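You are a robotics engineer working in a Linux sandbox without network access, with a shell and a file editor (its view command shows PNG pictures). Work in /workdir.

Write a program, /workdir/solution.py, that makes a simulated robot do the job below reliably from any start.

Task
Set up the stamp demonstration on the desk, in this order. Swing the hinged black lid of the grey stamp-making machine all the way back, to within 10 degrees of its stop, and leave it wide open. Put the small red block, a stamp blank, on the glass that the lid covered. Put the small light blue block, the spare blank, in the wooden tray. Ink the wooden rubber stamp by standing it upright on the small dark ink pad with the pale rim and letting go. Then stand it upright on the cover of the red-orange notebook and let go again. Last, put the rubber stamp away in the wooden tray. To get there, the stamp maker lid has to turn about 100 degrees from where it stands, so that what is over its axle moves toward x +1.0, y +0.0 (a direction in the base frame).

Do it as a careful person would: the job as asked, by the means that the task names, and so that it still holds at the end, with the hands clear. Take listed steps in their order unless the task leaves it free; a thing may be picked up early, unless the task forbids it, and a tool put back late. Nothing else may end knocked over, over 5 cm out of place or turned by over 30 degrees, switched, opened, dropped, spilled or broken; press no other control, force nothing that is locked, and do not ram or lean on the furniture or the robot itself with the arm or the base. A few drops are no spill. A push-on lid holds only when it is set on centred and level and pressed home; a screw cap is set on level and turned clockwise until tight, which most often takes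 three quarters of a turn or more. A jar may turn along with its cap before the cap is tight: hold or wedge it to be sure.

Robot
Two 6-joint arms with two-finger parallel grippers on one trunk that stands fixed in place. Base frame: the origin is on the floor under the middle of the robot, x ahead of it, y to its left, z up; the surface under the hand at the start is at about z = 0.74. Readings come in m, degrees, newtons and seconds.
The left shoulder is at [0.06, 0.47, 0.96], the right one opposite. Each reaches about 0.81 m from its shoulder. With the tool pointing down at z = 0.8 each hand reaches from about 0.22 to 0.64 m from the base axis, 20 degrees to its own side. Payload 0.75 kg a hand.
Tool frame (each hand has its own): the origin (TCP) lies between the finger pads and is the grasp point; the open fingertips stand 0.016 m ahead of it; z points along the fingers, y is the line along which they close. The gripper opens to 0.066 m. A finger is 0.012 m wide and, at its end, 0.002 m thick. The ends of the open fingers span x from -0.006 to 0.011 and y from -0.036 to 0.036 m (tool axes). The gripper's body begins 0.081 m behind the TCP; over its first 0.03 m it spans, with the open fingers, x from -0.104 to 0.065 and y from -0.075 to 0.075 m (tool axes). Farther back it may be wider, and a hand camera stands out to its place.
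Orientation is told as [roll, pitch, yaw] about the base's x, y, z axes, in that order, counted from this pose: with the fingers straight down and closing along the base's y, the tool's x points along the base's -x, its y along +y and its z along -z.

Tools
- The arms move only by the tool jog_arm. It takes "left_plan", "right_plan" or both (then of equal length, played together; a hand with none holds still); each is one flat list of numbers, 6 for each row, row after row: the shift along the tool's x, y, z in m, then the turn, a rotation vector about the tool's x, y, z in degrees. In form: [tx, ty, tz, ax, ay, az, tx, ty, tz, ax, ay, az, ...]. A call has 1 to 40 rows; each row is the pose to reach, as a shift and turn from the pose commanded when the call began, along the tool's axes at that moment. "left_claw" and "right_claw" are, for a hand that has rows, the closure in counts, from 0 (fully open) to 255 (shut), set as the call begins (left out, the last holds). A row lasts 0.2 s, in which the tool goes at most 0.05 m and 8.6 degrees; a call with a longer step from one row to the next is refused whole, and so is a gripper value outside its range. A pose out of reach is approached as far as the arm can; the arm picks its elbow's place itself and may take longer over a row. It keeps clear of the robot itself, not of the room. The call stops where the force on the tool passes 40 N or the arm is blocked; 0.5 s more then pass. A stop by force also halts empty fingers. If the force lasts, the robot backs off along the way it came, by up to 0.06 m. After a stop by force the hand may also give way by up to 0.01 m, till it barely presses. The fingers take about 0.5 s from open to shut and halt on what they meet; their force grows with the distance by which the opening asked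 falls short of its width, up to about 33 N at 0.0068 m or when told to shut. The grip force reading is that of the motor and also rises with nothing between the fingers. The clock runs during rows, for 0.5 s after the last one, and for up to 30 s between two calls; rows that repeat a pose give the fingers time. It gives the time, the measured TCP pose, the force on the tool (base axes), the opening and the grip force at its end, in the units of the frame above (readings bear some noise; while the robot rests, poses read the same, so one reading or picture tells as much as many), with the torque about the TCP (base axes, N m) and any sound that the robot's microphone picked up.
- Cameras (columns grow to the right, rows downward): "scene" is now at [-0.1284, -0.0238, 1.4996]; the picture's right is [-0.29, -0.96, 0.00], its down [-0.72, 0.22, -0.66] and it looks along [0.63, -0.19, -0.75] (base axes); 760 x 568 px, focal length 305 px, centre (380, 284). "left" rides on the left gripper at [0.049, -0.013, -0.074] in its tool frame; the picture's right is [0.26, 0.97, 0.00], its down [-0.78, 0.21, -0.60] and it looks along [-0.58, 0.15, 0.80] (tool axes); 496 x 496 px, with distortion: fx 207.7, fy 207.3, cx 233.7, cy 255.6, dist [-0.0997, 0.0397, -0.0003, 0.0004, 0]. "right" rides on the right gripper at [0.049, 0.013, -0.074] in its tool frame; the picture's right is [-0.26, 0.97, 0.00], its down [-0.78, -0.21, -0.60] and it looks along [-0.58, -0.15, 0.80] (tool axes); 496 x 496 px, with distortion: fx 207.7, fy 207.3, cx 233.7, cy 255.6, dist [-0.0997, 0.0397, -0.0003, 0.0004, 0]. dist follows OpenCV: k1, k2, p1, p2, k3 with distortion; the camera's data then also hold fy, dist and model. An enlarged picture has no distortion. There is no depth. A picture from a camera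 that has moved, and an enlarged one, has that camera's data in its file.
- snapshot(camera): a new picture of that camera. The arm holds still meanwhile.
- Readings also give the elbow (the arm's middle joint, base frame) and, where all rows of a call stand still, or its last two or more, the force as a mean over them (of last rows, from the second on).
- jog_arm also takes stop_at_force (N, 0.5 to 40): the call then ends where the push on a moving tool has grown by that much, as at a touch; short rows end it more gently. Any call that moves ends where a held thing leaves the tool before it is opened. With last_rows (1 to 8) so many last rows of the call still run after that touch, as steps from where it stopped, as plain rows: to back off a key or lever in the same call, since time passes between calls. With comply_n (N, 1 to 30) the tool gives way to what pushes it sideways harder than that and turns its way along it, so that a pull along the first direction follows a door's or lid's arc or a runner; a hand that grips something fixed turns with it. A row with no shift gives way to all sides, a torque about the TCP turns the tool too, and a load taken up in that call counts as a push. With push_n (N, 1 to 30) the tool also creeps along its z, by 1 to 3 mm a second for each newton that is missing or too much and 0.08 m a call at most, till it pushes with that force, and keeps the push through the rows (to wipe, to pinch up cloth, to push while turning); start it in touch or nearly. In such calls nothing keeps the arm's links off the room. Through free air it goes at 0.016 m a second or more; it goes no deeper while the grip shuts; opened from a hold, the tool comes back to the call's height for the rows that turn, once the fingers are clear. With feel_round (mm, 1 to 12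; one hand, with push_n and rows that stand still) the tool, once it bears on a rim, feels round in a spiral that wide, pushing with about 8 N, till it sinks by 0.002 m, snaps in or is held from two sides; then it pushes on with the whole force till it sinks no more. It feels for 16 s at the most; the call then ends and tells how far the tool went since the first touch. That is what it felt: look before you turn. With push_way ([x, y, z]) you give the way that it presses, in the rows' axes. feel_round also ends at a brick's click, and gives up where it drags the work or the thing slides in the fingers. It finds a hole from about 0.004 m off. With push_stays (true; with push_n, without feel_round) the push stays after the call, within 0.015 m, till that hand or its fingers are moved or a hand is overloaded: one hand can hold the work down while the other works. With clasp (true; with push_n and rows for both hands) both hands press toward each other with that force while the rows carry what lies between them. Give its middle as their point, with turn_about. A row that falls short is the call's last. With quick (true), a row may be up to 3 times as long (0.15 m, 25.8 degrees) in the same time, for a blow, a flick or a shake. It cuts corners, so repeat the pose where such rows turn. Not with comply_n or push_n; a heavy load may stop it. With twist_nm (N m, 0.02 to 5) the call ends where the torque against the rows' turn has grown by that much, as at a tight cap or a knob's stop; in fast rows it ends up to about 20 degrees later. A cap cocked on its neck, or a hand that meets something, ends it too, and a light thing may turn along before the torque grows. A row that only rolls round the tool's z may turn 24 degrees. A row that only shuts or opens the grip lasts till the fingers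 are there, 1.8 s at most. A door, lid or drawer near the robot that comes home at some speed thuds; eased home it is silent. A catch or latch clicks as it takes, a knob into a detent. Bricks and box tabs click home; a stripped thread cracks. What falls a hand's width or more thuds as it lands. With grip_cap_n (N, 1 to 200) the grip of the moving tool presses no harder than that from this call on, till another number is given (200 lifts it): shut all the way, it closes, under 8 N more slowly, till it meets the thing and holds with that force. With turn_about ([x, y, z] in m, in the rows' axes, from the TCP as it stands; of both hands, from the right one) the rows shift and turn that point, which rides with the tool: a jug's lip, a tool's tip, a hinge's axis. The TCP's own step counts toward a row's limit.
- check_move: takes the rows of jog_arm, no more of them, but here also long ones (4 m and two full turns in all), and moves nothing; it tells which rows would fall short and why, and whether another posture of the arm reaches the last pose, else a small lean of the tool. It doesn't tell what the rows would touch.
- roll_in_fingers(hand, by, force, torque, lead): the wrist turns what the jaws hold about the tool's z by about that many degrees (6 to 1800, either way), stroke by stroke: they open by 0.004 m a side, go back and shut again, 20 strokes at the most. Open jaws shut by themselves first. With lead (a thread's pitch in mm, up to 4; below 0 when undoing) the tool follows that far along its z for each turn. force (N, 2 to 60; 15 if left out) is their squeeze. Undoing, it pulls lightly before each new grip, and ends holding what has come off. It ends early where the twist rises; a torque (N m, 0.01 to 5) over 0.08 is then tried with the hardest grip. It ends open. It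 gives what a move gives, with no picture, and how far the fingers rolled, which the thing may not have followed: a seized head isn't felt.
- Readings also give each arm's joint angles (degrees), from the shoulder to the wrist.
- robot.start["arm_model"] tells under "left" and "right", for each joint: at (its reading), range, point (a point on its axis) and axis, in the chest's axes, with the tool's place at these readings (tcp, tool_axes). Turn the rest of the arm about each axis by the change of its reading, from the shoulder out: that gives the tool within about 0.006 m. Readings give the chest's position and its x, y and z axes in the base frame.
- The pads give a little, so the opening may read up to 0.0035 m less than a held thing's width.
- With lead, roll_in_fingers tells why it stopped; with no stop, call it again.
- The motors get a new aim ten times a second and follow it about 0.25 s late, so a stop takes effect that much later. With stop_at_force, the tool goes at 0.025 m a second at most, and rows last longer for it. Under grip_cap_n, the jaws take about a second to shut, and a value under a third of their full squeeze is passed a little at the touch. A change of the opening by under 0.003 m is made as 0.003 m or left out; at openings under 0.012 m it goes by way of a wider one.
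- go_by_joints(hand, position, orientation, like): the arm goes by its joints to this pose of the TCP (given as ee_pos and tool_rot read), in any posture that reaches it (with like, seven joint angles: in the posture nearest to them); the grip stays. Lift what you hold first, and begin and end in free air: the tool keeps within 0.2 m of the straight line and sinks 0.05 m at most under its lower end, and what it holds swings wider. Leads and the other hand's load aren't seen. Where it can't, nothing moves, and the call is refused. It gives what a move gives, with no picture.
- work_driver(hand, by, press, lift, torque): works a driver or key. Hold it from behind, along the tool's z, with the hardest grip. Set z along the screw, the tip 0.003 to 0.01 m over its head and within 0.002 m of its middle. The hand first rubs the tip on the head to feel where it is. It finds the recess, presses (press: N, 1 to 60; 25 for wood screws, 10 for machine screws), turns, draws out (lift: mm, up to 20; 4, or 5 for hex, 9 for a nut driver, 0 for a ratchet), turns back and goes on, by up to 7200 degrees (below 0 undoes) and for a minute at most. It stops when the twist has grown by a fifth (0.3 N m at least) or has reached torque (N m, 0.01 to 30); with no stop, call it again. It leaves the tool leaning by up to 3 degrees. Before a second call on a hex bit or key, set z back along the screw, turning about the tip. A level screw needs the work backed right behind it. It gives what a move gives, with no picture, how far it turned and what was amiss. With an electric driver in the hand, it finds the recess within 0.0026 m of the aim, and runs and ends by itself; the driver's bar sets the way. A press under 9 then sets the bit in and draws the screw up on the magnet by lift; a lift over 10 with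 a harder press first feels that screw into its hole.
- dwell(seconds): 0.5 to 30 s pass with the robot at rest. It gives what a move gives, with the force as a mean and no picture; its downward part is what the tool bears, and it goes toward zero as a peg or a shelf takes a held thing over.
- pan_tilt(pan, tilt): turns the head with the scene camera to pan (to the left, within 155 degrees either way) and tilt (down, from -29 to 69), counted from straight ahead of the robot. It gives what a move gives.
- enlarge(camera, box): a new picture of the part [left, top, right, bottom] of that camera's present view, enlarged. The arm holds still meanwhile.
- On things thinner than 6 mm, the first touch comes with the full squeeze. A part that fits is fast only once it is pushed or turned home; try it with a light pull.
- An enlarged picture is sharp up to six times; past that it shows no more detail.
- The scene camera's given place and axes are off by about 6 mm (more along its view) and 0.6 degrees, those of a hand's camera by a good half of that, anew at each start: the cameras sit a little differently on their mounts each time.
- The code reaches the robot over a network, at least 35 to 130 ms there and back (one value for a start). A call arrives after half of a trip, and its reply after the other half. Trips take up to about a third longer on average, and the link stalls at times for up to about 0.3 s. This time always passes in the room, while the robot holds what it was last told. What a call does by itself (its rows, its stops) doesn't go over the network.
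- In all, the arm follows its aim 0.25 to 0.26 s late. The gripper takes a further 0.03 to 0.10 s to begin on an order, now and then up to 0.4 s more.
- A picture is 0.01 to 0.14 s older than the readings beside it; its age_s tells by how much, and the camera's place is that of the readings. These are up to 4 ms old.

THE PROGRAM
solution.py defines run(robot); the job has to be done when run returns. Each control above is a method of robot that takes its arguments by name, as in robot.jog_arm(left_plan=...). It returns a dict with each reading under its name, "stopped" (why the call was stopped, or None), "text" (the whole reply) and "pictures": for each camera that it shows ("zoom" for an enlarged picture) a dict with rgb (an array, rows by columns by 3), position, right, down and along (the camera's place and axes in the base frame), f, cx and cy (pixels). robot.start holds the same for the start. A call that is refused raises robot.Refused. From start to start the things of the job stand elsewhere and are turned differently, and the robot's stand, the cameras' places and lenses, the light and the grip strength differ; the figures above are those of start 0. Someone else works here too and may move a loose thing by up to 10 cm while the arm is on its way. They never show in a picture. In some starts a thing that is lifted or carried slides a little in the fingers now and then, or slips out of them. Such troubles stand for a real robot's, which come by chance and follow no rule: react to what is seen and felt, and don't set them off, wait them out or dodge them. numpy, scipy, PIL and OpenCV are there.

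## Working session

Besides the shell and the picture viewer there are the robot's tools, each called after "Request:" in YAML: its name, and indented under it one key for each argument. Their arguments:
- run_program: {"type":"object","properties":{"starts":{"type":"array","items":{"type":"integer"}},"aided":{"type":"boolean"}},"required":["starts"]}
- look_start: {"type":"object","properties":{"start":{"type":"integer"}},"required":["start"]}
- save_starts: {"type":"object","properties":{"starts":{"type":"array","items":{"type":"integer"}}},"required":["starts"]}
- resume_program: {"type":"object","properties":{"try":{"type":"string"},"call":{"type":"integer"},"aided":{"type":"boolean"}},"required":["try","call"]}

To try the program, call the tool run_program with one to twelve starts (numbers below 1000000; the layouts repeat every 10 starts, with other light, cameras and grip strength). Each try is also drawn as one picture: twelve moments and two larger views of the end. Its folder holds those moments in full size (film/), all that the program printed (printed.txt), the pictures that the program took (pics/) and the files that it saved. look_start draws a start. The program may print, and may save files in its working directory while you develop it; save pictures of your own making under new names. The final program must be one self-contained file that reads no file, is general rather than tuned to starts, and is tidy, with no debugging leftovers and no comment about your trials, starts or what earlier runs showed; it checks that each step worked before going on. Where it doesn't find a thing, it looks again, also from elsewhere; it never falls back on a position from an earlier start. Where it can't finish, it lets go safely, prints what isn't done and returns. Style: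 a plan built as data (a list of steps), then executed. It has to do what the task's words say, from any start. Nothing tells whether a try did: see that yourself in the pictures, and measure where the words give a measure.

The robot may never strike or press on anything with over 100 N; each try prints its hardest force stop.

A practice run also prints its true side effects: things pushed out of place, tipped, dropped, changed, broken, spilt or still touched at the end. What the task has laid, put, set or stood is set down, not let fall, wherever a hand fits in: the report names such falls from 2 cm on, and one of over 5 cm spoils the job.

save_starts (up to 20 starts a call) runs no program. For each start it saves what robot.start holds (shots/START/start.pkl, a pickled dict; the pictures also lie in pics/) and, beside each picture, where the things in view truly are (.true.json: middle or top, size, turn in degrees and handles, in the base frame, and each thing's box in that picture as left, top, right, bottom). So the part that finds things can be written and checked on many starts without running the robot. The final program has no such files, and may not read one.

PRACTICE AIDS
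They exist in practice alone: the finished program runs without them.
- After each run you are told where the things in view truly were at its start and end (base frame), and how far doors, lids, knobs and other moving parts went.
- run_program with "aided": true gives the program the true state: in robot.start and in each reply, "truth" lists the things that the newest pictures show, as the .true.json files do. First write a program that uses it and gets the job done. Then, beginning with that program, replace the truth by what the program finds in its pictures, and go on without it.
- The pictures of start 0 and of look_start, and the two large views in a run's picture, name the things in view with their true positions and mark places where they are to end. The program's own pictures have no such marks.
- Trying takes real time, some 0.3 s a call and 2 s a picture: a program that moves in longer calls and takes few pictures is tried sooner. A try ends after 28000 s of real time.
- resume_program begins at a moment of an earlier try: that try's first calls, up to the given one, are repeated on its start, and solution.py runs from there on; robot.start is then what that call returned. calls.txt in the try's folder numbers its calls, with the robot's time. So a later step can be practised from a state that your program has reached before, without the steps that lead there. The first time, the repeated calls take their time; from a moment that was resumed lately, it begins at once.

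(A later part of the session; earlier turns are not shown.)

```bash
cd /workdir && cat src/f_steps.py && cat src/b_things.py
```

```text
# ----------------------------------------------------------------------------- working

DESK_PARTS = [(0.5, -0.27, 0.76), (0.48, 0.06, 0.76), (0.33, -0.18, 0.76), (0.33, 0.1, 0.76)]
DESK_CORNERS = [(x, y, 0.76) for x in (0.33, 0.63) for y in (-0.36, -0.05, 0.26)]
# (hand, x, y, z, pitch, spin) from which a hand's camera overlooks a part of the desk
LOOKOUTS = [("left", 0.36, 0.1, 0.96, 0, 0), ("right", 0.33, -0.1, 0.96, 0, -30),
            ("right", 0.44, -0.33, 0.97, 0, 0), ("right", 0.27, -0.27, 0.95, 0, -25),
            ("right", 0.62, -0.38, 0.95, 25, 0), ("left", 0.52, 0.2, 0.96, 20, 0),
            ("left", 0.25, 0.2, 0.95, 0, 35), ("left", 0.25, 0.06, 0.95, 0, 45),
            ("right", 0.25, -0.08, 0.95, 0, -45)]


def lookout_pose(side, x, y, z, pitch, spin):
    heading = np.degrees(np.arctan2(y - SHOULDERS[side][1, 3], x - SHOULDERS[side][0, 3]))
    return shift(x, y, z) @ turn("z", heading + spin) @ turn("y", -pitch) @ POINTING_DOWN


class Worker:
    """The robot's skills: finding, picking up and setting down things, and opening the lid."""

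    def __init__(self, robot):
        self.world, self.refused = World(robot), robot.Refused
        self.arms = {side: Arm(robot, self.world, side) for side in SHOULDERS}

    def use(self, side):
        self.arms[OTHER[side]].park()
        return self.arms[side]

    def park(self):
        for arm in self.arms.values():
            arm.park()

    def back_off(self):
        """After trouble, take the hands up from whatever they are near."""
        for arm in self.arms.values():
            solids = [DESK_SOLID] + self.world.solids(self.world.held_by(arm.side))
            if arm_gap(arm.side, joints_for(arm.side, arm.tool), arm.gap, solids) < 0.025:
                arm.slide(way_out(arm.tool) * HOVER)

    # finding

    def look_from(self, lookout, *wanted):
        arm = self.use(lookout[0])
        arm.travel(lookout_pose(*lookout))
        if arm.gap < 0.05 and not self.world.held_by(arm.side):
            arm.open_to(FULL_GAP)
        return self.world.look(arm.side, *wanted)

    def lookouts_for(self, place):
        """The lookouts, those first from which the place shows near and just above the fingers."""
        def remoteness(lookout):
            seen = carry(invert(lookout_pose(*lookout) @ self.world.mounts[lookout[0]]), place[None])[0]
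            return np.linalg.norm(seen) + 0.2 * np.linalg.norm(seen[:2] / max(seen[2], 0.01) - (0, -0.55))

        return sorted(LOOKOUTS, key=remoteness)

    def survey(self):
        """Find the things, and look at them with each hand, which calibrates its arm."""
        self.park()
        for part in DESK_PARTS:
            self.world.glance(part)
        self.find("stamp maker")
        for lookout in LOOKOUTS[:3]:
            self.look_from(lookout)
        for name in THINGS:
            if not self.world.is_sure_of(name):
                self.find(name)

    def looks_near(self, name):
        """Look for a thing where it was last seen; yields what each look found."""
        world = self.world
        place = world.pose(name)[:3, 3] if name in world.poses else world.lost.get(name)
        if place is not None:
            yield world.glance(place, name)
            self.park()
            yield world.glance(place, name)
            for lookout in self.lookouts_for(place)[:2]:
                yield self.look_from(lookout, name)

    def looks_around(self, name):
        """Look for a thing all over the desk; yields what each look found."""
        self.park()
        for corner in DESK_CORNERS:
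            yield self.world.glance(corner, name)
        for lookout in LOOKOUTS:
            yield self.look_from(lookout, name)

    def look_for(self, name):
        """Look from one place after the other until there is no doubt; gives whether the thing showed at all."""
        world, seen = self.world, False
        for looks in (self.looks_near(name), self.looks_around(name)):
            for found in looks:
                seen = seen or found.get(name)
                if seen and world.is_sure_of(name):
                    return True
            if not seen and name in world.poses and name != "stamp maker":
                world.lose(name)
        return seen

    def find(self, name):
        if not self.look_for(name):
            raise Trouble(f"the {name} is not to be seen")
        if self.world.may_have_fallen(name):
            self.look_from(self.lookouts_for(self.world.pose(name)[:3, 3])[0], name)

    def sees(self, arm, *names):
        """For each thing, whether the hand's camera or else the head's shows it; None if neither can tell."""
        world = self.world
        by_hand, by_head = world.look(arm.side, *names), {}
        if not all(by_hand[name] for name in names):
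            by_head = world.glance(world.pose(names[0])[:3, 3], *names)
        return [max(by_hand[name], by_head.get(name), key=[None, False, True].index) for name in names]

    # the lid

    def approach_lid(self, stroke):
        """Bring a hand to the start of the stroke; gives its arm and the poses of the stroke."""
        side, lean = stroke.plan(self.world)
        print("   stroke", side, lean)  # DEV
        arm = self.use(side)
        arm.open_to(stroke.opening)
        arm.travel(stroke.path(self.world, side, lean)[0] @ shift(z=-stroke.hover))
        for back in (0.025, 0):
            self.world.look(side)
            path = stroke.path(self.world, side, lean)
            if not arm.reach(path[0] @ shift(z=-back)):
                arm.slide(-stroke.hover * arm.tool[:3, 2])
                raise Trouble("the hand met something on its way to the lid")
        return arm, path

    def lift_lid(self):
        arm, path = self.approach_lid(LIFT_BY_BAR)
        arm.open_to(0, grip_cap_n=15)
        if 0.004 < arm.gap < 0.016 and arm.follow(path):
            self.world.lid = LIFT_BY_BAR.until
        arm.open_to(0.022, grip_cap_n=200)
        arm.slide(-0.08 * arm.tool[:3, 2])
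        arm.park()

    def push_lid(self):
        arm, path = self.approach_lid(PUSH_HOME)
        arm.follow(path, pace=0.005)
        self.world.lid = LID_STOP
        arm.slide(-0.12 * arm.tool[:3, 2])
        arm.park()

    # carrying

    def pick(self, name, grip):
        world, arm, layout = self.world, self.use(grip.side), self.world.layout()
        world.failures.append(world.pose(name) @ grip.grasp)
        arm.open_to(grip.opening)
        arm.travel(backed(world.pose(name) @ grip.grasp, HOVER))
        for height, tries in ((0.045, 1), (0.022, 0), (0, 0), (0, 0)):
            if not self.sees(arm, name)[0]:
                raise Trouble(f"the {name} is no longer where it was")
            world.confirm(layout)
            if not arm.reach(backed(world.pose(name) @ grip.grasp, height), tries):
                raise Trouble(f"the hand met something on its way to the {name}")
        arm.open_to(0)
        if abs(arm.gap - THINGS[name].width) > 0.007:
            arm.open_to(grip.opening)
            raise Trouble(f"the fingers did not get a good hold of the {name}")
        world.failures.pop()
        world.take_hold(name, arm.side)
        world.look(arm.side, name)  # DEV
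        arm.slide(way_out(arm.tool) * 0.04)
        self.sees(arm, name)

    def hold(self, name):
        """The grip in which the thing is held now."""
        side = self.world.holder[name]
        return Grip(side, invert(self.world.poses[name]), 0, 0, joints_for(side, self.world.tool(side)))

    def place(self, name, spot, *support):
        """Stand the held thing on a spot, which lies on the support or else on the desk."""
        world, arm, layout = self.world, self.arms[self.world.holder[name]], self.world.layout()

        def base():
            return world.pose(*support) if support else np.eye(4)

        def goal():
            return base() @ on_base @ invert(world.poses[name])

        on_base = invert(base()) @ spot
        planned = goal()
        world.failures.append(planned)
        arm.travel(backed(planned, 0.05), 0.025)
        for height in (0.032, 0.016, 0.004):
            if False in self.sees(arm, name, *support)[1:]:
                raise Trouble(f"the {support[0]} is no longer where it was")
            world.confirm(layout)
            if has_moved(planned, goal()):
                raise Trouble(f"the {name} has slid in the fingers")
            arm.reach(moved(goal(), height * UP), tries=0)
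        arm.touch_down(goal()[2, 3])
        self.sees(arm, name)
        if has_moved(goal(), arm.tool) or arm.tool[2, 3] - goal()[2, 3] > 0.012:
            raise Trouble(f"the {name} has not come down on its place")
        world.failures.pop()
        self.release(name)
        if not self.sees(arm, name)[0]:
            self.find(name)

    def release(self, name):
        arm = self.arms[self.world.holder[name]]
        self.world.let_go(name)
        arm.open_to(THINGS[name].release, rows=4)
        arm.slide(way_out(arm.tool) * (HOVER + 0.01))

    def unload(self, name):
        """Get a thing out of the hand safely: on a free spot, or else on whatever lies under it."""
        world, arm = self.world, self.arms[self.world.holder[name]]
        spots = desk_spots(world, name, arm.side, THINGS[name].rest_near(world.pose(name)))
        _, _, spot = best_landing(world, name, [self.hold(name)], spots)
        if spot is not None:
            with contextlib.suppress(Trouble):
                self.place(name, spot)
        if name in world.holder:
            pose = world.pose(name)
            height = THINGS[name].corners(pose)[:, 2].min() - world.level_under(name, pose[:3, 3])
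            level = arm.tool[2, 3] - height
            arm.slide(-max(height - 0.01, 0) * UP)
            arm.touch_down(level)
            self.release(name)


# ----------------------------------------------------------------------------- the steps

class Survey:
    title = "find the things"
    lasting = False

    def advance(self, worker):
        worker.survey()

    def is_done(self, worker):
        return len(worker.world.poses) == len(THINGS)


class OpenLid:
    title = "swing the stamp maker's lid all the way back"
    lasting = True

    def advance(self, worker):
        if worker.world.lid < 65:
            worker.lift_lid()
        else:
            worker.push_lid()

    def is_done(self, worker):
        return worker.world.measure_lid() >= LID_STOP - 6


@dataclass
class Put:
    """Stand a thing on a site.  Where no one arm reaches both, it changes hands by way of the desk."""
    name: str
    site: Site
    lasting: bool = True
    next_site: Site = None
    bearable: float = 3.5

    @property
    def title(self):
        return f"put the {self.name} {self.site.label}"

    def spots(self, world):
        spots = self.site.spots(world, self.name)
        if spots and self.next_site and self.next_site.support in world.poses:
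            side = nearer_hand(self.next_site.frame(world))
            costs = np.array([stretch(side, pose) for pose, _ in spots])
            spots = [(pose, cost + extra) for (pose, cost), extra in zip(spots, costs - costs.min())]
        return spots

    def way(self, world, grips):
        """The next move's grip and spot, and the support unless it is the desk; takes each hand's grips."""
        name, spots = self.name, self.spots(world)
        cost, grip, spot = cheapest(world, name, grips, spots)
        print("   way", name, "direct", cost, grip and grip.side, [own[0].cost if own else None for own in grips])  # DEV
        if cost <= self.bearable:
            return grip, spot, self.site.support
        onward, taker, _ = cheapest(world, name, [free_grips(world, name, side) for side in SHOULDERS], spots)
        if taker is None:
            raise Trouble(f"no arm reaches the {self.site.support}")
        ways = [(cost - onward - self.bearable, grip, spot, self.site.support),
                cheapest(world, name, grips, desk_spots(world, name, taker.side, world.stance(name)))]
        lying = THINGS[name].rest_near(world.pose(name))
        if not np.allclose(lying, world.stance(name)) and min(way[0] for way in ways) > 9:
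            # There is no room here to take it so that it can be stood up: it is moved into the open first.
            ways = [cheapest(world, name, grips, desk_spots(world, name, nearer_hand(world.pose(name)), lying, 0.1))]
        print("   ways", onward, taker.side, [way[0] for way in ways])  # DEV
        cost, *way = min(ways, key=lambda way: way[0])
        if np.isinf(cost):
            raise Trouble(f"no arm can take the {name} there")
        return way

    def advance(self, worker):
        world = worker.world
        worker.find(self.site.support)
        if self.name not in world.holder:
            worker.find(self.name)
            if self.name in world.set_down and self.site.bears(world, self.name):
                return
            grips = [grips_for(world, self.name, side, world.pose(self.name)) for side in SHOULDERS]
            worker.pick(self.name, self.way(world, grips)[0])
        worker.place(self.name, *self.way(world, [[worker.hold(self.name)]])[1:])

    def is_done(self, worker):
        world, names = worker.world, {self.name, self.site.support}
        if names <= set(world.layout()):
            world.glance(world.pose(self.name)[:3, 3], *names)
            return self.site.bears(world, self.name)
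        return False


class ClearHands:
    title = "empty the hands and take them away"
    lasting = False

    def advance(self, worker):
        for name in list(worker.world.holder):
            worker.unload(name)
        worker.park()

    def is_done(self, worker):
        return not worker.world.holder


ON_GLASS = Site("on the glass", "stamp maker", GLASS, GLASS_HALF, [(0, 0)], 0.018)
ON_PAD = Site("on the ink pad", "ink pad", shift(z=PAD_TOP), PAD, [(0, 0)], 0.0105)
ON_COVER = Site("on the notebook", "notebook", shift(z=COVER_TOP), COVER,
                list(itertools.product((-0.012, 0, 0.012), (-0.036, -0.018, 0, 0.018, 0.036))), 0.014)
IN_TRAY = Site("in the tray", "tray", shift(z=TRAY_FLOOR), TRAY_INSIDE,
               [(x, 0) for x in np.arange(-0.05, 0.051, 0.01)], 0.018)
IN_TRAY_END = Site("in the tray", "tray", shift(z=TRAY_FLOOR), TRAY_INSIDE,
                   [(x, 0) for x in (-0.05, -0.04, 0.04, 0.05)], 0.018)

PLAN = [
    Survey(),
    OpenLid(),
    Put("red blank", ON_GLASS),
    Put("blue blank", IN_TRAY_END),
    Put("rubber stamp", ON_PAD, lasting=False),
    Put("rubber stamp", ON_COVER, lasting=False, next_site=IN_TRAY, bearable=8),
    Put("rubber stamp", IN_TRAY, bearable=8),
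]
TRIES = 10


def carry_out(step, worker, check_first=False):
    """Work on a step until it is seen to be done; False if that does not come about."""
    troubled = False
    for attempt in range(TRIES):
        try:
            if troubled:
                troubled = False
                worker.back_off()
            if attempt or not check_first:
                step.advance(worker)
            if step.is_done(worker):
                print("done:", step.title)  # DEV
                return True
        except (Trouble, ValueError, worker.refused) as trouble:
            print(f"{step.title}: {trouble}")
            troubled = True
    return False


def run(robot):
    worker = Worker(robot)
    undone = list(itertools.dropwhile(lambda step: carry_out(step, worker), PLAN))
    if not undone:
        carry_out(ClearHands(), worker)
        undone = [step for step in PLAN if step.lasting and not carry_out(step, worker, check_first=True)]
    if not carry_out(ClearHands(), worker):
        undone.append(ClearHands())
    for step in undone:
        print("not done:", step.title)


# ----------------------------------------------------------------------------- the things

@dataclass
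class Solid:
    """A box that the arms keep clear of; one that is not opaque is just a margin."""
    pose: np.ndarray
    half: np.ndarray
    opaque: bool = True

    @classmethod
    def spanning(cls, xs, ys, zs, opaque=True):
        low, high = np.transpose([xs, ys, zs])
        return cls(shift(*(low + high) / 2), (high - low) / 2, opaque)

    def at(self, pose):
        return Solid(pose @ self.pose, self.half, self.opaque)

    def gap_to(self, points):
        out = np.abs((points - self.pose[:3, 3]) @ self.pose[:3, :3]) - self.half
        return np.linalg.norm(np.maximum(out, 0), axis=-1) + np.minimum(out.max(-1), 0)

    def corners(self):
        return carry(self.pose, box_points(*np.c_[-self.half, self.half]))


def box_points(xs, ys, zs, rounding=0.0):
    """Points whose hull is a box, with rounded edges if asked."""
    low, high = np.transpose([xs, ys, zs])
    signs = np.array(list(itertools.product((-1, 1), repeat=3)))
    bulges = unit(np.array(list(itertools.product((0.0, 1.0), repeat=3))[1:]))
    reach = (high - low) / 2 - rounding + rounding * bulges
    return np.unique(((low + high) / 2 + signs[:, None] * reach).reshape(-1, 3), axis=0)


def lathe_points(*profile):
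    """Points whose hull is the solid turned from (radius, height) pairs."""
    angles = np.radians(np.arange(0, 360, 22.5))
    return np.array([(r * np.cos(a), r * np.sin(a), z) for r, z in profile for a in angles])


def both(half):
    return -half, half


@dataclass
class Patch:
    """A piece of a thing that shows in one colour: a union of convex hulls.

    A flat one shows only to the side that it faces.  A sole is a hull of another colour under it.
    """
    colour: str
    hulls: list
    facing: tuple = None
    sole: np.ndarray = None


@dataclass
class Thing:
    """A thing's build, in a frame whose origin is the middle of its foot."""
    patches: list
    solids: list
    symmetry: int = 180
    least_slant: float = 0.25
    coloured: bool = True

    def rests(self):
        """The poses in which it can lie on a level top, the upright one first."""
        return [np.eye(4)]

    def rest_near(self, pose):
        return max(self.rests(), key=lambda rest: rest[2, :3] @ pose[2, :3])

    def corners(self, pose):
        return carry(pose, np.vstack([solid.corners() for solid in self.solids]))


class Portable(Thing):
    """A thing that is carried, and may therefore fall."""
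    tumbles = ()

    def rests(self):
        rests = [np.eye(4)]
        for tumble in self.tumbles:
            corners = self.corners(tumble)
            middle = (corners.min(0) + corners.max(0)) / 2
            rests.append(moved(tumble, -np.r_[middle[:2], corners[:, 2].min()]))
        return rests


class Blank(Portable):
    tumbles = turn("x", 90), turn("x", 180), turn("y", 90)
    width, release = 0.034, 0.052
    balls = np.array([(x, y, z, 0.008) for x in (-0.024, -0.008, 0.008, 0.024)
                      for y in both(0.01) for z in (0.008, 0.03)])

    def __init__(self, colour):
        super().__init__([Patch(colour, [box_points(both(0.031), both(0.017), (0.008, 0.038), 0.005)],
                                sole=box_points(both(0.0295), both(0.0155), (0, 0.008)))],
                         [Solid.spanning(both(0.031), both(0.017), (0, 0.038))])

    def grasps(self, pose):
        """(tool pose in the blank's frame, cost): across its narrow sides, leaning if need be."""
        rest = self.rest_near(pose)
        height = self.corners(rest)[:, 2].max() - 0.013
        return [(invert(rest) @ shift(z=height + abs(lean) * 1.5e-4) @ turn("z", flip + skew) @ turn("x", lean)
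                 @ turn("y", pitch) @ POINTING_DOWN,
                 (pitch / 60) ** 2 + (lean / 15) ** 2 + (skew / 14) ** 2)
                for flip in (0, 180) for pitch in range(-50, 51, 10)
                for lean in (0, -8, 8, -16, 16, -24, 24) for skew in (0, -10, 10)]

    def stance(self, pose):
        """The rest in which it is set down: a block may stay on the face on which it lay."""
        return self.rest_near(pose)


class Stamp(Portable):
    tumbles = turn("x", 93), turn("y", 90), turn("y", 112)
    width, release = 0.026, FULL_GAP
    balls = np.array([(x, y, 0.009, 0.009) for x in (-0.024, -0.008, 0.008, 0.024) for y in both(0.009)]
                     + [(0, 0, 0.06, 0.015)])

    def __init__(self):
        super().__init__(
            [Patch("brown", [box_points(both(0.032), both(0.017), (0.004, 0.022), 0.003),
                             lathe_points((0.007, 0.022), (0.008, 0.045)),
                             lathe_points((0.008, 0.045), (0.015, 0.06), (0.011, 0.074))],
                   sole=box_points(both(0.03), both(0.015), (0, 0.004)))],
            [Solid.spanning(both(0.032), both(0.017), (0, 0.022)),
             Solid.spanning(both(0.013), both(0.013), (0.022, 0.074))])

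    def grasps(self, pose):
        """(tool pose in the stamp's frame, cost): on its knob, from any side; well above the desk."""
        knob = moved(shift(z=0.058), pose[2, :3] * (0.006 if pose[2, 2] < 0.5 else 0))
        return [(knob @ turn("z", around) @ turn("y", pitch) @ POINTING_DOWN, (pitch / 50) ** 2)
                for around in range(0, 360, 15) for pitch in range(-110, 111, 10)]

    def stance(self, pose):
        return np.eye(4)


# The stamp maker's front faces its own -x.  The lid is given in the machine's frame when shut.
HINGE = shift(0.093, 0, 0.15)
LID_STOP = 100.0
LID_BAR = shift(-0.085, 0, 0.129)
LID_INSIDE = shift(0.0, 0, 0.143)
GLASS = shift(0.009, 0, 0.092)
LID_SOLIDS = [Solid.spanning((-0.057, 0.093), both(0.07), (0.143, 0.15)),
              Solid.spanning((-0.057, -0.052), both(0.07), (0.092, 0.15)),
              Solid.spanning((-0.057, 0.093), (-0.07, -0.065), (0.092, 0.15)),
              Solid.spanning((-0.057, 0.093), (0.065, 0.07), (0.092, 0.15))]
LID_HANDLE = Solid.spanning((-0.091, -0.057), both(0.042), (0.123, 0.135), opaque=False)
LID_PATCHES = [Patch("darker", [box_points((-0.057, 0.093), both(0.07), (0.092, 0.15))]),
               Patch("darker", [box_points((-0.057, 0.093), both(0.07), (0.092, 0.092))], (0, 0, -1))]
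LID_FRONT = [Patch("darker", [box_points((-0.057, -0.057), both(0.07), (0.092, 0.15))], (-1, 0, 0))]
GLASS_HALF = np.array([0.049, 0.0545])
GLASS_PATCH = Patch("lighter", [carry(GLASS, box_points(*map(both, GLASS_HALF), (0, 0)))], (0, 0, 1))
TRAY_INSIDE, TRAY_FLOOR = np.array([0.094, 0.0415]), 0.005
PAD, PAD_TOP = np.array([0.0425, 0.03]), 0.015
COVER, COVER_TOP = np.array([0.045, 0.07]), 0.008

THINGS = {
    "stamp maker": Thing(
        [Patch("yellow", [box_points((-0.098, -0.082), (-0.101, -0.075), (0.091, 0.098), 0.001)]),
         Patch("lighter", [box_points((0.004, 0.054), (0.076, 0.107), (0.0905, 0.0905))], (0, 0, 1)),
         Patch("lighter", [box_points((-0.12, -0.12), (-0.011, 0.099), (0.0195, 0.032))], (-1, 0, 0)),
         Patch("darker", [box_points((-0.12, -0.12), (-0.0935, -0.0277), (0.047, 0.072))], (-1, 0, 0))],
        [Solid.spanning(both(0.12), both(0.11), (0, 0.09)),
         Solid.spanning((0.093, 0.11), both(0.07), (0.09, 0.15)),
         Solid.spanning((-0.102, -0.078), (-0.105, -0.071), (0.09, 0.104), opaque=False),
         Solid.spanning((0.0, 0.05), (0.078, 0.106), (0.09, 0.13), opaque=False)],
        symmetry=360),
    "red blank": Blank("red"),
    "blue blank": Blank("blue"),
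    "rubber stamp": Stamp(),
    "tray": Thing(
        [Patch("tan", [box_points(both(0.1), both(0.0475), (0, 0.025), 0.002)])],
        [Solid.spanning(both(0.1), ys, (0, 0.025)) for ys in ((-0.0475, -0.0415), (0.0415, 0.0475))]
        + [Solid.spanning(xs, both(0.0475), (0, 0.025)) for xs in ((-0.1, -0.094), (0.094, 0.1))]),
    "ink pad": Thing(
        [Patch(colour, [box_points(both(0.0385), both(0.026), (PAD_TOP, PAD_TOP))], (0, 0, 1))
         for colour in ("darker", "rimmed")],
        [Solid.spanning(both(0.0425), both(0.03), (0, PAD_TOP))],
        least_slant=0.55, coloured=False),
    "notebook": Thing(
        [Patch("orange", [box_points(both(COVER[0]), both(COVER[1]), (0.007, COVER_TOP))])],
        [Solid.spanning(both(COVER[0]), both(COVER[1]), (0, COVER_TOP))]),
}
SURE_FIRST = ["notebook", "tray", "stamp maker", "red blank", "rubber stamp", "blue blank", "ink pad"]
TOPS = [("stamp maker", GLASS, GLASS_HALF),
        ("stamp maker", shift(z=0.09), np.array([0.12, 0.11])),
        ("ink pad", shift(z=PAD_TOP), PAD),
        ("notebook", shift(z=COVER_TOP), COVER),
        ("tray", shift(z=TRAY_FLOOR), TRAY_INSIDE)]
DESK_SOLID = Solid.spanning((0.0, 1.5), (-1.0, 1.5), (DESK - 0.1, DESK))
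ROBOT_BOARD = Solid.spanning((-0.3, 0.18), both(0.62), (DESK, 0.84))
```

```bash
cd /workdir && sed -n 305,400p src/c_world.py
```

```text
            return None
        movable = name != "stamp maker"
        trust = fit.support if fit.surprise < (14 if movable else 30) else 0
        if movable and trust < 0.8:
            pose = self.poses[name]
            slack = 8 * in_fingers(pose) if name in self.holder else on_surface(pose, 0.02, 8)
            refit = self.fit(view, screen, name, expected, spread + slack)
            margin = 0.12 if name in self.holder else 0.12 / fit.share
            if convincing(THINGS[name], refit) and refit.support > trust + margin:
                self.note(camera, view, name + " (refit)", expected, refit)  # DEV
                self.loosen(name, slack)
                fit, spread, trust, self.evidence[name] = refit, spread + slack, refit.support, 0
        if self.may_have_fallen(name) and fit.merit < 0.93:
            if self.search(camera, view, name, self.poses[name][:3, 3], rating(fit, self.poses[name]) + 0.03):
                return True
        if trust > 0.55:
            self.learn(slopes, spread, fit)
            self.evidence[name] = max(self.evidence[name], fit.merit)
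            return True
        return False if trust < 0.3 and fit.share > 0.4 else None

    def stances(self, name):
        """The turns in which a thing may be found on a level top."""
        upright, *others = THINGS[name].rests()
        stances = [turn("z", angle) @ upright for angle in range(0, THINGS[name].symmetry, 12)]
        if name in self.lost:
            stances += [turn("z", angle) @ rest for rest in others for angle in range(0, 360, 15)]
        return stances

    def guesses_by_colour(self, view, screen, name, plausible):
        """Poses at which the picture may show the thing, the likeliest first."""
        eye, to_camera = screen.camera[:3, 3], invert(screen.camera)
        patch = THINGS[name].patches[0]
        mark = np.vstack(patch.hulls)
        size, middle = np.ptp(mark, axis=0)[:2].mean(), (mark.min(0) + mark.max(0)) / 2
        places = []
        for blob in blobs(view, screen, patch.colour, size, DESK + middle[2]):
            for top, half in self.surfaces(name):
                spot = eye + (blob - eye) * (top[2, 3] + middle[2] - eye[2]) / (blob - eye)[2]
                if lies_over(top, half, spot):
                    places += [(spot - eye, top[2, 3])] if plausible(spot) else []
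                    break
        guesses = []
        for (ray, level), stance in itertools.product(places[:5], self.stances(name)):
            pose = moved(stance, level * UP)
            centre = carry(pose, middle[None])[0]
            pose = moved(pose, eye + ray * (centre[2] - eye[2]) / ray[2] - centre)
            outline = Outline.of(view, to_camera @ pose, self.patches(name), screen, count=36)
            if outline.usable():
                pixels = view.pixels(carry(to_camera @ pose, outline.points))
                score, offset = outline.best_shift(view, pixels, 0.3 * size * view.focal / np.linalg.norm(ray))
                aside = screen.camera[:3, :2] @ offset / view.focal * (ray @ screen.camera[:3, 2])
                aside -= (ray + aside) * aside[2] / (ray + aside)[2]
                guesses.append((score * outline.share ** 0.3, moved(pose, aside)))
        guesses = [pose for score, pose in sorted(guesses, key=lambda guess: -guess[0]) if score > 0.25]
        return guesses[:18 if name in self.lost else 6]

    def guesses_by_rim(self, view, screen, name, plausible):
        """Poses on the bare desk at which the picture may show the thing's pale rim."""
        corner = THINGS[name].patches[0].hulls[0].max(0)
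        return [pose @ shift(z=-corner[2]) for pose in pale_frames(view, screen, corner[:2], DESK + corner[2])
                if plausible(pose[:3, 3])
                and not any(lies_over(top, half + 0.02, pose[:3, 3]) for top, half in self.tops(name))][:14]

    def search(self, camera, view, name, near=None, merit=0.0):
        """Look all over the picture, or near a point, for a fit of more than that merit; True if there is one."""
        thing, screen, best = THINGS[name], self.screen(camera, view, name), None
        lean = 7 if self.may_have_fallen(name) else 0.3

        def plausible(spot):
            return (in_good_view(view, screen, name, spot)
                    and (near is None or np.linalg.norm((spot - near)[:2]) < 0.16)
                    and all(solid.gap_to(spot) > 0 for solid in screen.solids))

        guesses = self.guesses_by_colour if thing.coloured else self.guesses_by_rim
        for pose in guesses(view, screen, name, plausible):
            expected, slopes = self.expect(camera, view, name, pose)
            loose, others = on_surface(pose, 0.02, 10, lean), slopes.copy()
            others[:, self.slot[name]] = 0
            spread = others @ self.spread @ others.T + loose + variances(0.0004, 0.3)
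            fit = self.fit(view, screen, name, expected, spread, aligned=True)
            if convincing(thing, fit) and rating(fit, pose) > merit:
                merit, best = rating(fit, pose), (pose, loose, slopes, spread, fit)
        self.note(camera, view, name + " (search)", best and self.expect(camera, view, name, best[0])[0], best and best[4])  # DEV
        if best is None:
            return False
        self.poses[name], loose, slopes, spread, fit = best
        self.evidence[name] = fit.merit
        self.forget(name, loose)
        self.learn(slopes, spread, fit)
        return True

    def observe(self, camera, view, wanted=()):
        """Bring all that the picture shows up to date; gives what track gave for each thing."""
        if camera in SHOULDERS:
            self.allow_play(camera)
```

```bash
cd /workdir && grep -n -E "moved|DROP|blue blank:|blue\*|way blue|RELEASE" runs/028_start499/log.txt | awk -F: '$1>160' | cut -c1-170 | sed -n 1,90p
```

```text
167:         blue blank: true [0.712, -0.305, 0.759] yaw 70.0 tilt 0 foot 0.74 err [-5.6  7.8 -0.2] 1 tilt~1
168:   way blue blank direct inf None [None, np.float64(2.559076292598587)]
175:         blue blank: true [0.712, -0.305, 0.759] yaw 70.0 tilt 0 foot 0.74 err [-4.6  7.4 -0.7] 1 tilt~1
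178:         blue blank: true [0.712, -0.305, 0.759] yaw 70.0 tilt 0 foot 0.74 err [-4.5  7.4 -0.8] 1 tilt~1
181:         blue blank: true [0.712, -0.305, 0.759] yaw 70.0 tilt 0 foot 0.74 err [-4.3  7.4 -0.9] 1 tilt~1
184:         blue blank: true [0.712, -0.305, 0.759] yaw 70.0 tilt 0 foot 0.74 err [-4.6  7.2 -0.9] 1 tilt~1
187:         blue blank: true [0.713, -0.306, 0.759] yaw 62.0 tilt 2 foot 0.74 err [-4.6  7.9 -2.1] 3 tilt~5
190:         blue blank: true [0.704, -0.313, 0.787] yaw 62.0 tilt 1 foot 0.767 err [-3.7  6.9 -3.2] 3 tilt~7
191:   way blue blank direct inf None [0]
195:DROP blue blank [ 0.36 -0.09  0.92]
199:  [36] scene ('tray',) 0.6s note:1.00/0.3/0 tray:0.96/1.0/0 stam:0.91/0.5/1 red :0.98/0.5/0 ink :0.96/1.0/0/c0.86 blue*:-
204:  [37] scene ('blue blank',) 1.5s note:1.00/1.0/0 tray:0.94/0.5/0 stam:0.92/0.9/1 red :1.00/0.4/0 rubb:0.84/1.0/0 ink :0.89/0.5/0/c0.87 blue*:0.91/1.0/3
210:         blue blank: true [0.352, -0.105, 0.759] yaw 110.0 tilt 0 foot 0.74 err [-6.4  3.   1.8] -2 tilt~79
218:         blue blank: true [0.352, -0.105, 0.759] yaw 110.0 tilt 0 foot 0.74 err [-7.2  2.5  2. ] -2 tilt~78
219:   way blue blank direct 11.633057992461193 left [np.float64(6.514651587392081), np.float64(4.0787315917405005)]
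224:  [39] left ('blue blank',) 1.9s note:1.00/0.3/2 stam:0.91/0.7/3 rubb:0.95/0.9/1 blue:0.47/1.0/2 blue*:0.80/1.0/1 blue*:-
227:         blue blank: true [0.352, -0.105, 0.759] yaw 110.0 tilt 0 foot 0.74 err [-4.8  3.7 -0.6] 2 tilt~4
228:put the blue blank in the tray: the blue blank has been moved
230:  [40] scene ('tray',) 1.3s note:1.00/0.3/0 tray:0.96/0.4/0 blue:1.00/0.2/0 blue*:- ink :0.96/1.0/0/c0.86 blue*:-
234:         blue blank: true [0.352, -0.105, 0.759] yaw 110.0 tilt 0 foot 0.74 err [-4.9  3.3 -0.8] 1 tilt~4
235:  [41] scene ('blue blank',) 0.9s note:1.00/1.0/0 stam:0.89/0.5/1 rubb:0.92/1.0/0 blue:0.62/1.0/1 blue*:0.91/1.0/4 ink :0.96/0.3/0/c0.90
239:         blue blank: true [0.352, -0.105, 0.759] yaw 110.0 tilt 0 foot 0.74 err [-7.4  2.6  2.1] -3 tilt~78
247:         blue blank: true [0.352, -0.105, 0.759] yaw 110.0 tilt 0 foot 0.74 err [-7.2  2.5  1.8] -2 tilt~78
248:   way blue blank direct 12.32034431568682 left [np.float64(7.073029070583517), np.float64(4.287116143574952)]
252:  [43] right ('blue blank',) 2.1s note:1.00/0.5/1 stam:0.94/0.5/1 rubb:0.90/0.6/1 blue:0.58/1.0/0 blue*:0.98/1.0/2
255:         blue blank: true [0.352, -0.105, 0.759] yaw 110.0 tilt 0 foot 0.74 err [-8.7  1.7  0.7] -0 tilt~90
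257:  [44] right ('blue blank',) 0.7s note:0.99/0.5/1 stam:0.91/0.2/1 rubb:0.98/0.3/1 blue:0.77/1.0/9 blue*:0.98/1.0/0
260:         blue blank: true [0.352, -0.105, 0.759] yaw 110.0 tilt 0 foot 0.74 err [-7.5  1.9 -0.2] 0 tilt~4
261:put the blue blank in the tray: the blue blank has been moved
268:  [46] scene ('blue blank',) 1.7s note:1.00/1.0/0 stam:0.85/0.2/1 red :0.99/0.5/1 blue:0.41/0.6/1 blue*:0.81/0.7/1 ink :0.95/0.3/0/c0.91 blue*:-
272:         blue blank: true [0.352, -0.105, 0.759] yaw 110.0 tilt 0 foot 0.74 err [-8.3  0.2 -1.6] 2 tilt~87
274:  [47] scene ('blue blank',) 1.0s note:1.00/1.0/0 tray:0.92/0.4/0 stam:0.93/0.9/1 red :1.00/0.5/0 rubb:0.87/1.0/1 blue:0.81/1.0/8 blue*:0.88/1.0/4 ink :0.98/0.3/0/c0.
280:         blue blank: true [0.352, -0.105, 0.759] yaw 110.0 tilt 0 foot 0.74 err [-7.5  2.3  2. ] -2 tilt~78
287:         blue blank: true [0.352, -0.105, 0.759] yaw 110.0 tilt 0 foot 0.74 err [-7.6  2.   1.9] -2 tilt~78
288:   way blue blank direct 12.31531909502789 left [np.float64(7.009611104034049), np.float64(5.245121024327311)]
293:  [49] left ('blue blank',) 3.3s note:0.97/0.4/1 stam:0.93/0.7/3 rubb:0.93/0.8/1 blue:0.48/1.0/1 blue*:0.78/1.0/1 blue*:-
296:         blue blank: true [0.352, -0.105, 0.759] yaw 110.0 tilt 0 foot 0.74 err [-5.6  3.2 -0.8] 1 tilt~3
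297:put the blue blank in the tray: the blue blank has been moved
299:  [50] scene ('tray',) 0.7s note:1.00/0.3/0 tray:0.96/0.4/0 blue:1.00/0.2/0 blue*:- ink :0.95/1.0/0/c0.85 blue*:-
303:         blue blank: true [0.352, -0.105, 0.759] yaw 110.0 tilt 0 foot 0.74 err [-5.6  2.9 -0.9] 1 tilt~3
304:  [51] scene ('blue blank',) 0.5s note:1.00/1.0/0 stam:0.90/0.4/1 rubb:0.90/1.0/1 blue:0.62/1.0/1 blue*:0.90/1.0/4 ink :0.90/0.3/0/c0.89
308:         blue blank: true [0.352, -0.105, 0.759] yaw 110.0 tilt 0 foot 0.74 err [-7.9  2.1  2.2] -2 tilt~78
316:         blue blank: true [0.352, -0.105, 0.759] yaw 110.0 tilt 0 foot 0.74 err [-7.9  2.   2.2] -2 tilt~77
317:   way blue blank direct 13.116062749867478 left [np.float64(7.60255155623946), np.float64(5.25498518650304)]
321:  [53] right ('blue blank',) 0.8s note:1.00/0.5/0 stam:0.93/0.6/1 rubb:0.90/0.6/2 blue:0.58/1.0/1 blue*:0.98/1.0/2
324:         blue blank: true [0.352, -0.105, 0.759] yaw 110.0 tilt 0 foot 0.74 err [-7.9  2.2  0.1] 0 tilt~5
325:put the blue blank in the tray: the blue blank has been moved
332:  [55] scene ('blue blank',) 0.8s note:1.00/1.0/0 stam:0.91/0.3/1 red :1.00/0.5/0 blue:0.34/0.5/3 blue*:- ink :0.94/0.3/0/c0.89 blue*:0.90/0.4/0
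336:         blue blank: true [0.352, -0.105, 0.759] yaw 110.0 tilt 0 foot 0.74 err [ 8.1  1.6 -0. ] -0 tilt~2
338:  [56] scene ('blue blank',) 1.3s note:1.00/1.0/0 tray:0.93/0.4/0 stam:0.93/0.9/1 red :1.00/0.5/0 rubb:0.83/1.0/1 blue:0.40/1.0/0 blue*:0.88/1.0/4 ink :0.92/0.3/0/c0.
344:         blue blank: true [0.352, -0.105, 0.759] yaw 110.0 tilt 0 foot 0.74 err [-8.   2.2  2.3] -2 tilt~77
351:         blue blank: true [0.352, -0.105, 0.759] yaw 110.0 tilt 0 foot 0.74 err [-8.   2.   2.1] -2 tilt~77
352:   way blue blank direct 13.427137024342404 left [np.float64(7.854583679921609), np.float64(6.127162079960395)]
357:  [58] left ('blue blank',) 1.2s note:1.00/0.3/1 stam:0.95/0.7/3 rubb:0.96/0.8/1 blue:0.42/1.0/1 blue*:0.84/1.0/0
360:         blue blank: true [0.352, -0.105, 0.759] yaw 110.0 tilt 0 foot 0.74 err [-6.3  2.8 -0.7] 0 tilt~1
361:put the blue blank in the tray: the blue blank has been moved
363:  [59] scene ('tray',) 0.3s note:1.00/0.3/0 tray:0.96/0.4/0 blue:1.00/0.2/0 blue*:- ink :0.96/1.0/0/c0.85
367:         blue blank: true [0.352, -0.105, 0.759] yaw 110.0 tilt 0 foot 0.74 err [-6.3  2.7 -0.9] 1 tilt~1
368:  [60] scene ('blue blank',) 0.6s note:1.00/1.0/0 stam:0.90/0.5/1 rubb:0.91/1.0/1 blue:0.63/1.0/1 blue*:0.90/1.0/4 ink :0.90/0.3/0/c0.89
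372:         blue blank: true [0.352, -0.105, 0.759] yaw 110.0 tilt 0 foot 0.74 err [-8.1  2.   2.1] -2 tilt~78
380:         blue blank: true [0.352, -0.105, 0.759] yaw 110.0 tilt 0 foot 0.74 err [-8.2  1.9  2.2] -2 tilt~78
381:   way blue blank direct 14.187999874407103 left [np.float64(8.824593726407986), np.float64(6.129754773881887)]
385:  [62] right ('blue blank',) 1.1s note:0.99/0.5/2 stam:0.92/0.5/1 rubb:0.91/0.6/2 blue:0.59/1.0/1 blue*:0.97/1.0/1
388:         blue blank: true [0.352, -0.105, 0.759] yaw 110.0 tilt 0 foot 0.74 err [-7.   2.6  0.2] 0 tilt~3
389:put the blue blank in the tray: the blue blank has been moved
391:  [63] scene ('tray',) 0.3s note:1.00/0.3/1 tray:1.00/0.6/0 stam:0.90/0.2/1 red :1.00/1.0/1 blue:1.00/0.2/0 blue*:- ink :0.94/1.0/0/c0.85
396:         blue blank: true [0.352, -0.105, 0.759] yaw 110.0 tilt 0 foot 0.74 err [-7.1  2.7  0.2] 1 tilt~3
397:  [64] scene ('blue blank',) 0.5s note:1.00/1.0/1 red :0.97/0.5/1 blue:0.64/1.0/0 blue*:0.90/1.0/4 ink :0.92/0.3/0/c0.89
401:         blue blank: true [0.352, -0.105, 0.759] yaw 110.0 tilt 0 foot 0.74 err [-8.3  2.   2.1] -2 tilt~78
408:         blue blank: true [0.352, -0.105, 0.759] yaw 110.0 tilt 0 foot 0.74 err [-8.3  1.8  2.2] -2 tilt~78
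409:   way blue blank direct 14.101471661087443 left [np.float64(8.720524116633552), np.float64(6.777488536559134)]
414:  [66] left ('blue blank',) 1.1s note:1.00/0.3/1 stam:0.93/0.7/2 rubb:0.96/0.8/1 blue:0.46/1.0/1 blue*:0.77/1.0/2 blue*:-
417:         blue blank: true [0.352, -0.105, 0.759] yaw 110.0 tilt 0 foot 0.74 err [-0.1  1.8 -0.8] -1 tilt~85
418:put the blue blank in the tray: the blue blank has been moved
420:  [67] scene ('tray',) 0.7s note:1.00/0.3/0 tray:0.94/0.4/0 blue:0.81/0.2/3 blue*:- ink :0.94/1.0/0/c0.85 blue*:-
424:  [68] scene ('blue blank',) 1.2s note:1.00/1.0/0 stam:0.90/0.5/1 rubb:0.83/1.0/1 blue:0.55/1.0/0 blue*:0.89/1.0/5 ink :0.84/0.4/0/c0.86
428:         blue blank: true [0.352, -0.105, 0.759] yaw 110.0 tilt 0 foot 0.74 err [-8.8  1.9  2. ] -2 tilt~78
436:         blue blank: true [0.352, -0.105, 0.759] yaw 110.0 tilt 0 foot 0.74 err [-8.6  1.6  2.1] -2 tilt~78
437:   way blue blank direct 14.677631408457973 left [np.float64(9.857225991257842), np.float64(6.886467301164525)]
441:  [70] right ('blue blank',) 1.3s note:1.00/0.5/0 stam:0.91/0.5/1 rubb:0.92/0.6/2 blue:0.59/1.0/1 blue*:0.98/1.0/1
444:         blue blank: true [0.352, -0.105, 0.759] yaw 110.0 tilt 0 foot 0.74 err [-8.6  2.  -0. ] 0 tilt~4
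445:put the blue blank in the tray: the blue blank has been moved
452:  [72] scene ('blue blank',) 0.8s note:1.00/1.0/0 stam:0.90/0.3/1 red :1.00/0.5/1 blue:0.31/0.5/1 blue*:0.89/0.4/1 ink :0.98/0.3/0/c0.91 blue*:-
456:         blue blank: true [0.352, -0.105, 0.759] yaw 110.0 tilt 0 foot 0.74 err [13.9  1.5 -0.9] -2 tilt~88
458:  [73] scene ('blue blank',) 0.6s note:1.00/1.0/0 tray:0.93/0.4/0 stam:0.93/0.9/1 red :1.00/0.5/0 rubb:0.78/1.0/1 blue:0.40/1.0/0 blue*:0.88/1.0/5 ink :0.98/0.3/0/c0.
464:         blue blank: true [0.352, -0.105, 0.759] yaw 110.0 tilt 0 foot 0.74 err [-8.5  1.8  2.1] -2 tilt~78
471:         blue blank: true [0.352, -0.105, 0.759] yaw 110.0 tilt 0 foot 0.74 err [-8.4  1.5  2.1] -2 tilt~77
472:   way blue blank direct 15.031728387764755 left [np.float64(9.721368771233715), np.float64(7.333647015193939)]
477:  [75] left ('blue blank',) 0.6s note:1.00/0.6/2 blue:0.89/1.0/6 blue*:0.99/1.0/0
479:         blue blank: true [0.352, -0.105, 0.759] yaw 110.0 tilt 0 foot 0.74 err [-7.3  1.5  0.9] -0 tilt~1
```

```bash
cd /workdir && sed -n 400,440p src/c_world.py; cat dev/show.py | head -60; cat dev/harness.py; python3 dev/show.py 3 028_start499:41,39,43
```

```text
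            self.allow_play(camera)
        found = {}
        for name in THINGS:
            if name in self.holder:
                self.loosen(name, 0.1 * in_fingers(self.poses[name]))
            elif name in self.poses and name != "stamp maker":
                self.loosen(name, on_surface(self.poses[name], 0.0005, 0.5))
        for name in sorted(self.poses, key=SURE_FIRST.index):
            found[name] = self.track(camera, view, name)
        for name in SURE_FIRST:
            if name in self.holder:
                continue
            evidence = self.evidence.get(name, 0)
            if evidence < SURE:
                found[name] = self.search(camera, view, name, merit=evidence + 0.03) or found.get(name)
            missed = not found[name] if name in wanted else found[name] is False and name != "stamp maker"
            if missed and name in self.poses:
                found[name] = self.search(camera, view, name, self.poses[name][:3, 3]) or found[name]
        return found

    def allow_play(self, side):
        """The farther an arm has gone since its last look, the less its play is known."""
        step = step_between(self.last_look[side], self.read_tool(side))
        self.last_look[side] = self.read_tool(side)
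        kept = np.exp(-0.05 - np.linalg.norm(step[:3]) / 0.15 - np.linalg.norm(step[3:]) / 0.7)
        slot = self.slot[f"{side} play"]
        self.state[slot] *= kept
        self.spread[slot, :] *= kept
        self.spread[:, slot] *= kept
        self.loosen(f"{side} play", (1 - kept**2) * HAND_PLAY)
import sys,glob; sys.path.insert(0,'/workdir/dev')
from sheet import *
ims=[]
for a in sys.argv[2:]:
    run,idx=a.split(':'); L=pickle.load(open(f'/workdir/runs/{run}/log.pkl','rb'))['log']
    for i in idx.split(','):
        for k in (range(int(i.split('-')[0]),int(i.split('-')[1])+1) if '-' in i else [int(i)]):
            if k<len(L): ims.append(cv2.imdecode(L[k]['overlay'],1))
c=int(sys.argv[1]); sheet(ims,'/workdir/tmp/a.png',c,min(546,1500//c))
import pickle, json, sys, time, copy; sys.path.insert(0,'/workdir/dev')
exec(''.join(l for f in ('a_geometry.py','b_things.py','c_vision.py','c_world.py','d_planner.py','e_motion.py','f_steps.py') for l in open('/workdir/src/'+f) if 'self.note(' in l or not l.rstrip().endswith('# DEV')))
np.set_printoptions(linewidth=220,suppress=True)
NOTES=[]
World.note=lambda s,c,v,n,e,f:NOTES.append((n,e,f))
N={'finished work tray':'tray','rubber stamp':'rubber stamp','ink pad':'ink pad','pocket notebook':'notebook'}
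def looks(run): return pickle.load(open(f'/workdir/runs/{run}/log.pkl','rb'))['log']
_blank=None
def restore(l):
    global _blank
    if _blank is None: _blank=World(type('R',(),{'start':pickle.load(open('/workdir/shots/0/start.pkl','rb'))}))
    w=copy.copy(_blank); w.__dict__={k:(v if k in('robot','head') else copy.deepcopy(v)) for k,v in _blank.__dict__.items()}
    w.__dict__.update(copy.deepcopy(l['before']))
    if 'evidence' not in l['before']: w.evidence={n:1 for n in w.poses}
    pic={**l['pic'],'rgb':cv2.imdecode(l['pic']['rgb'],1)}
    return w,View(pic),pic
def true_of(l,name):
    return [t for t in l['truth'] or [] if N.get(t['name'])==name or ('blank' in name and 'blank' in t['name'])]
```

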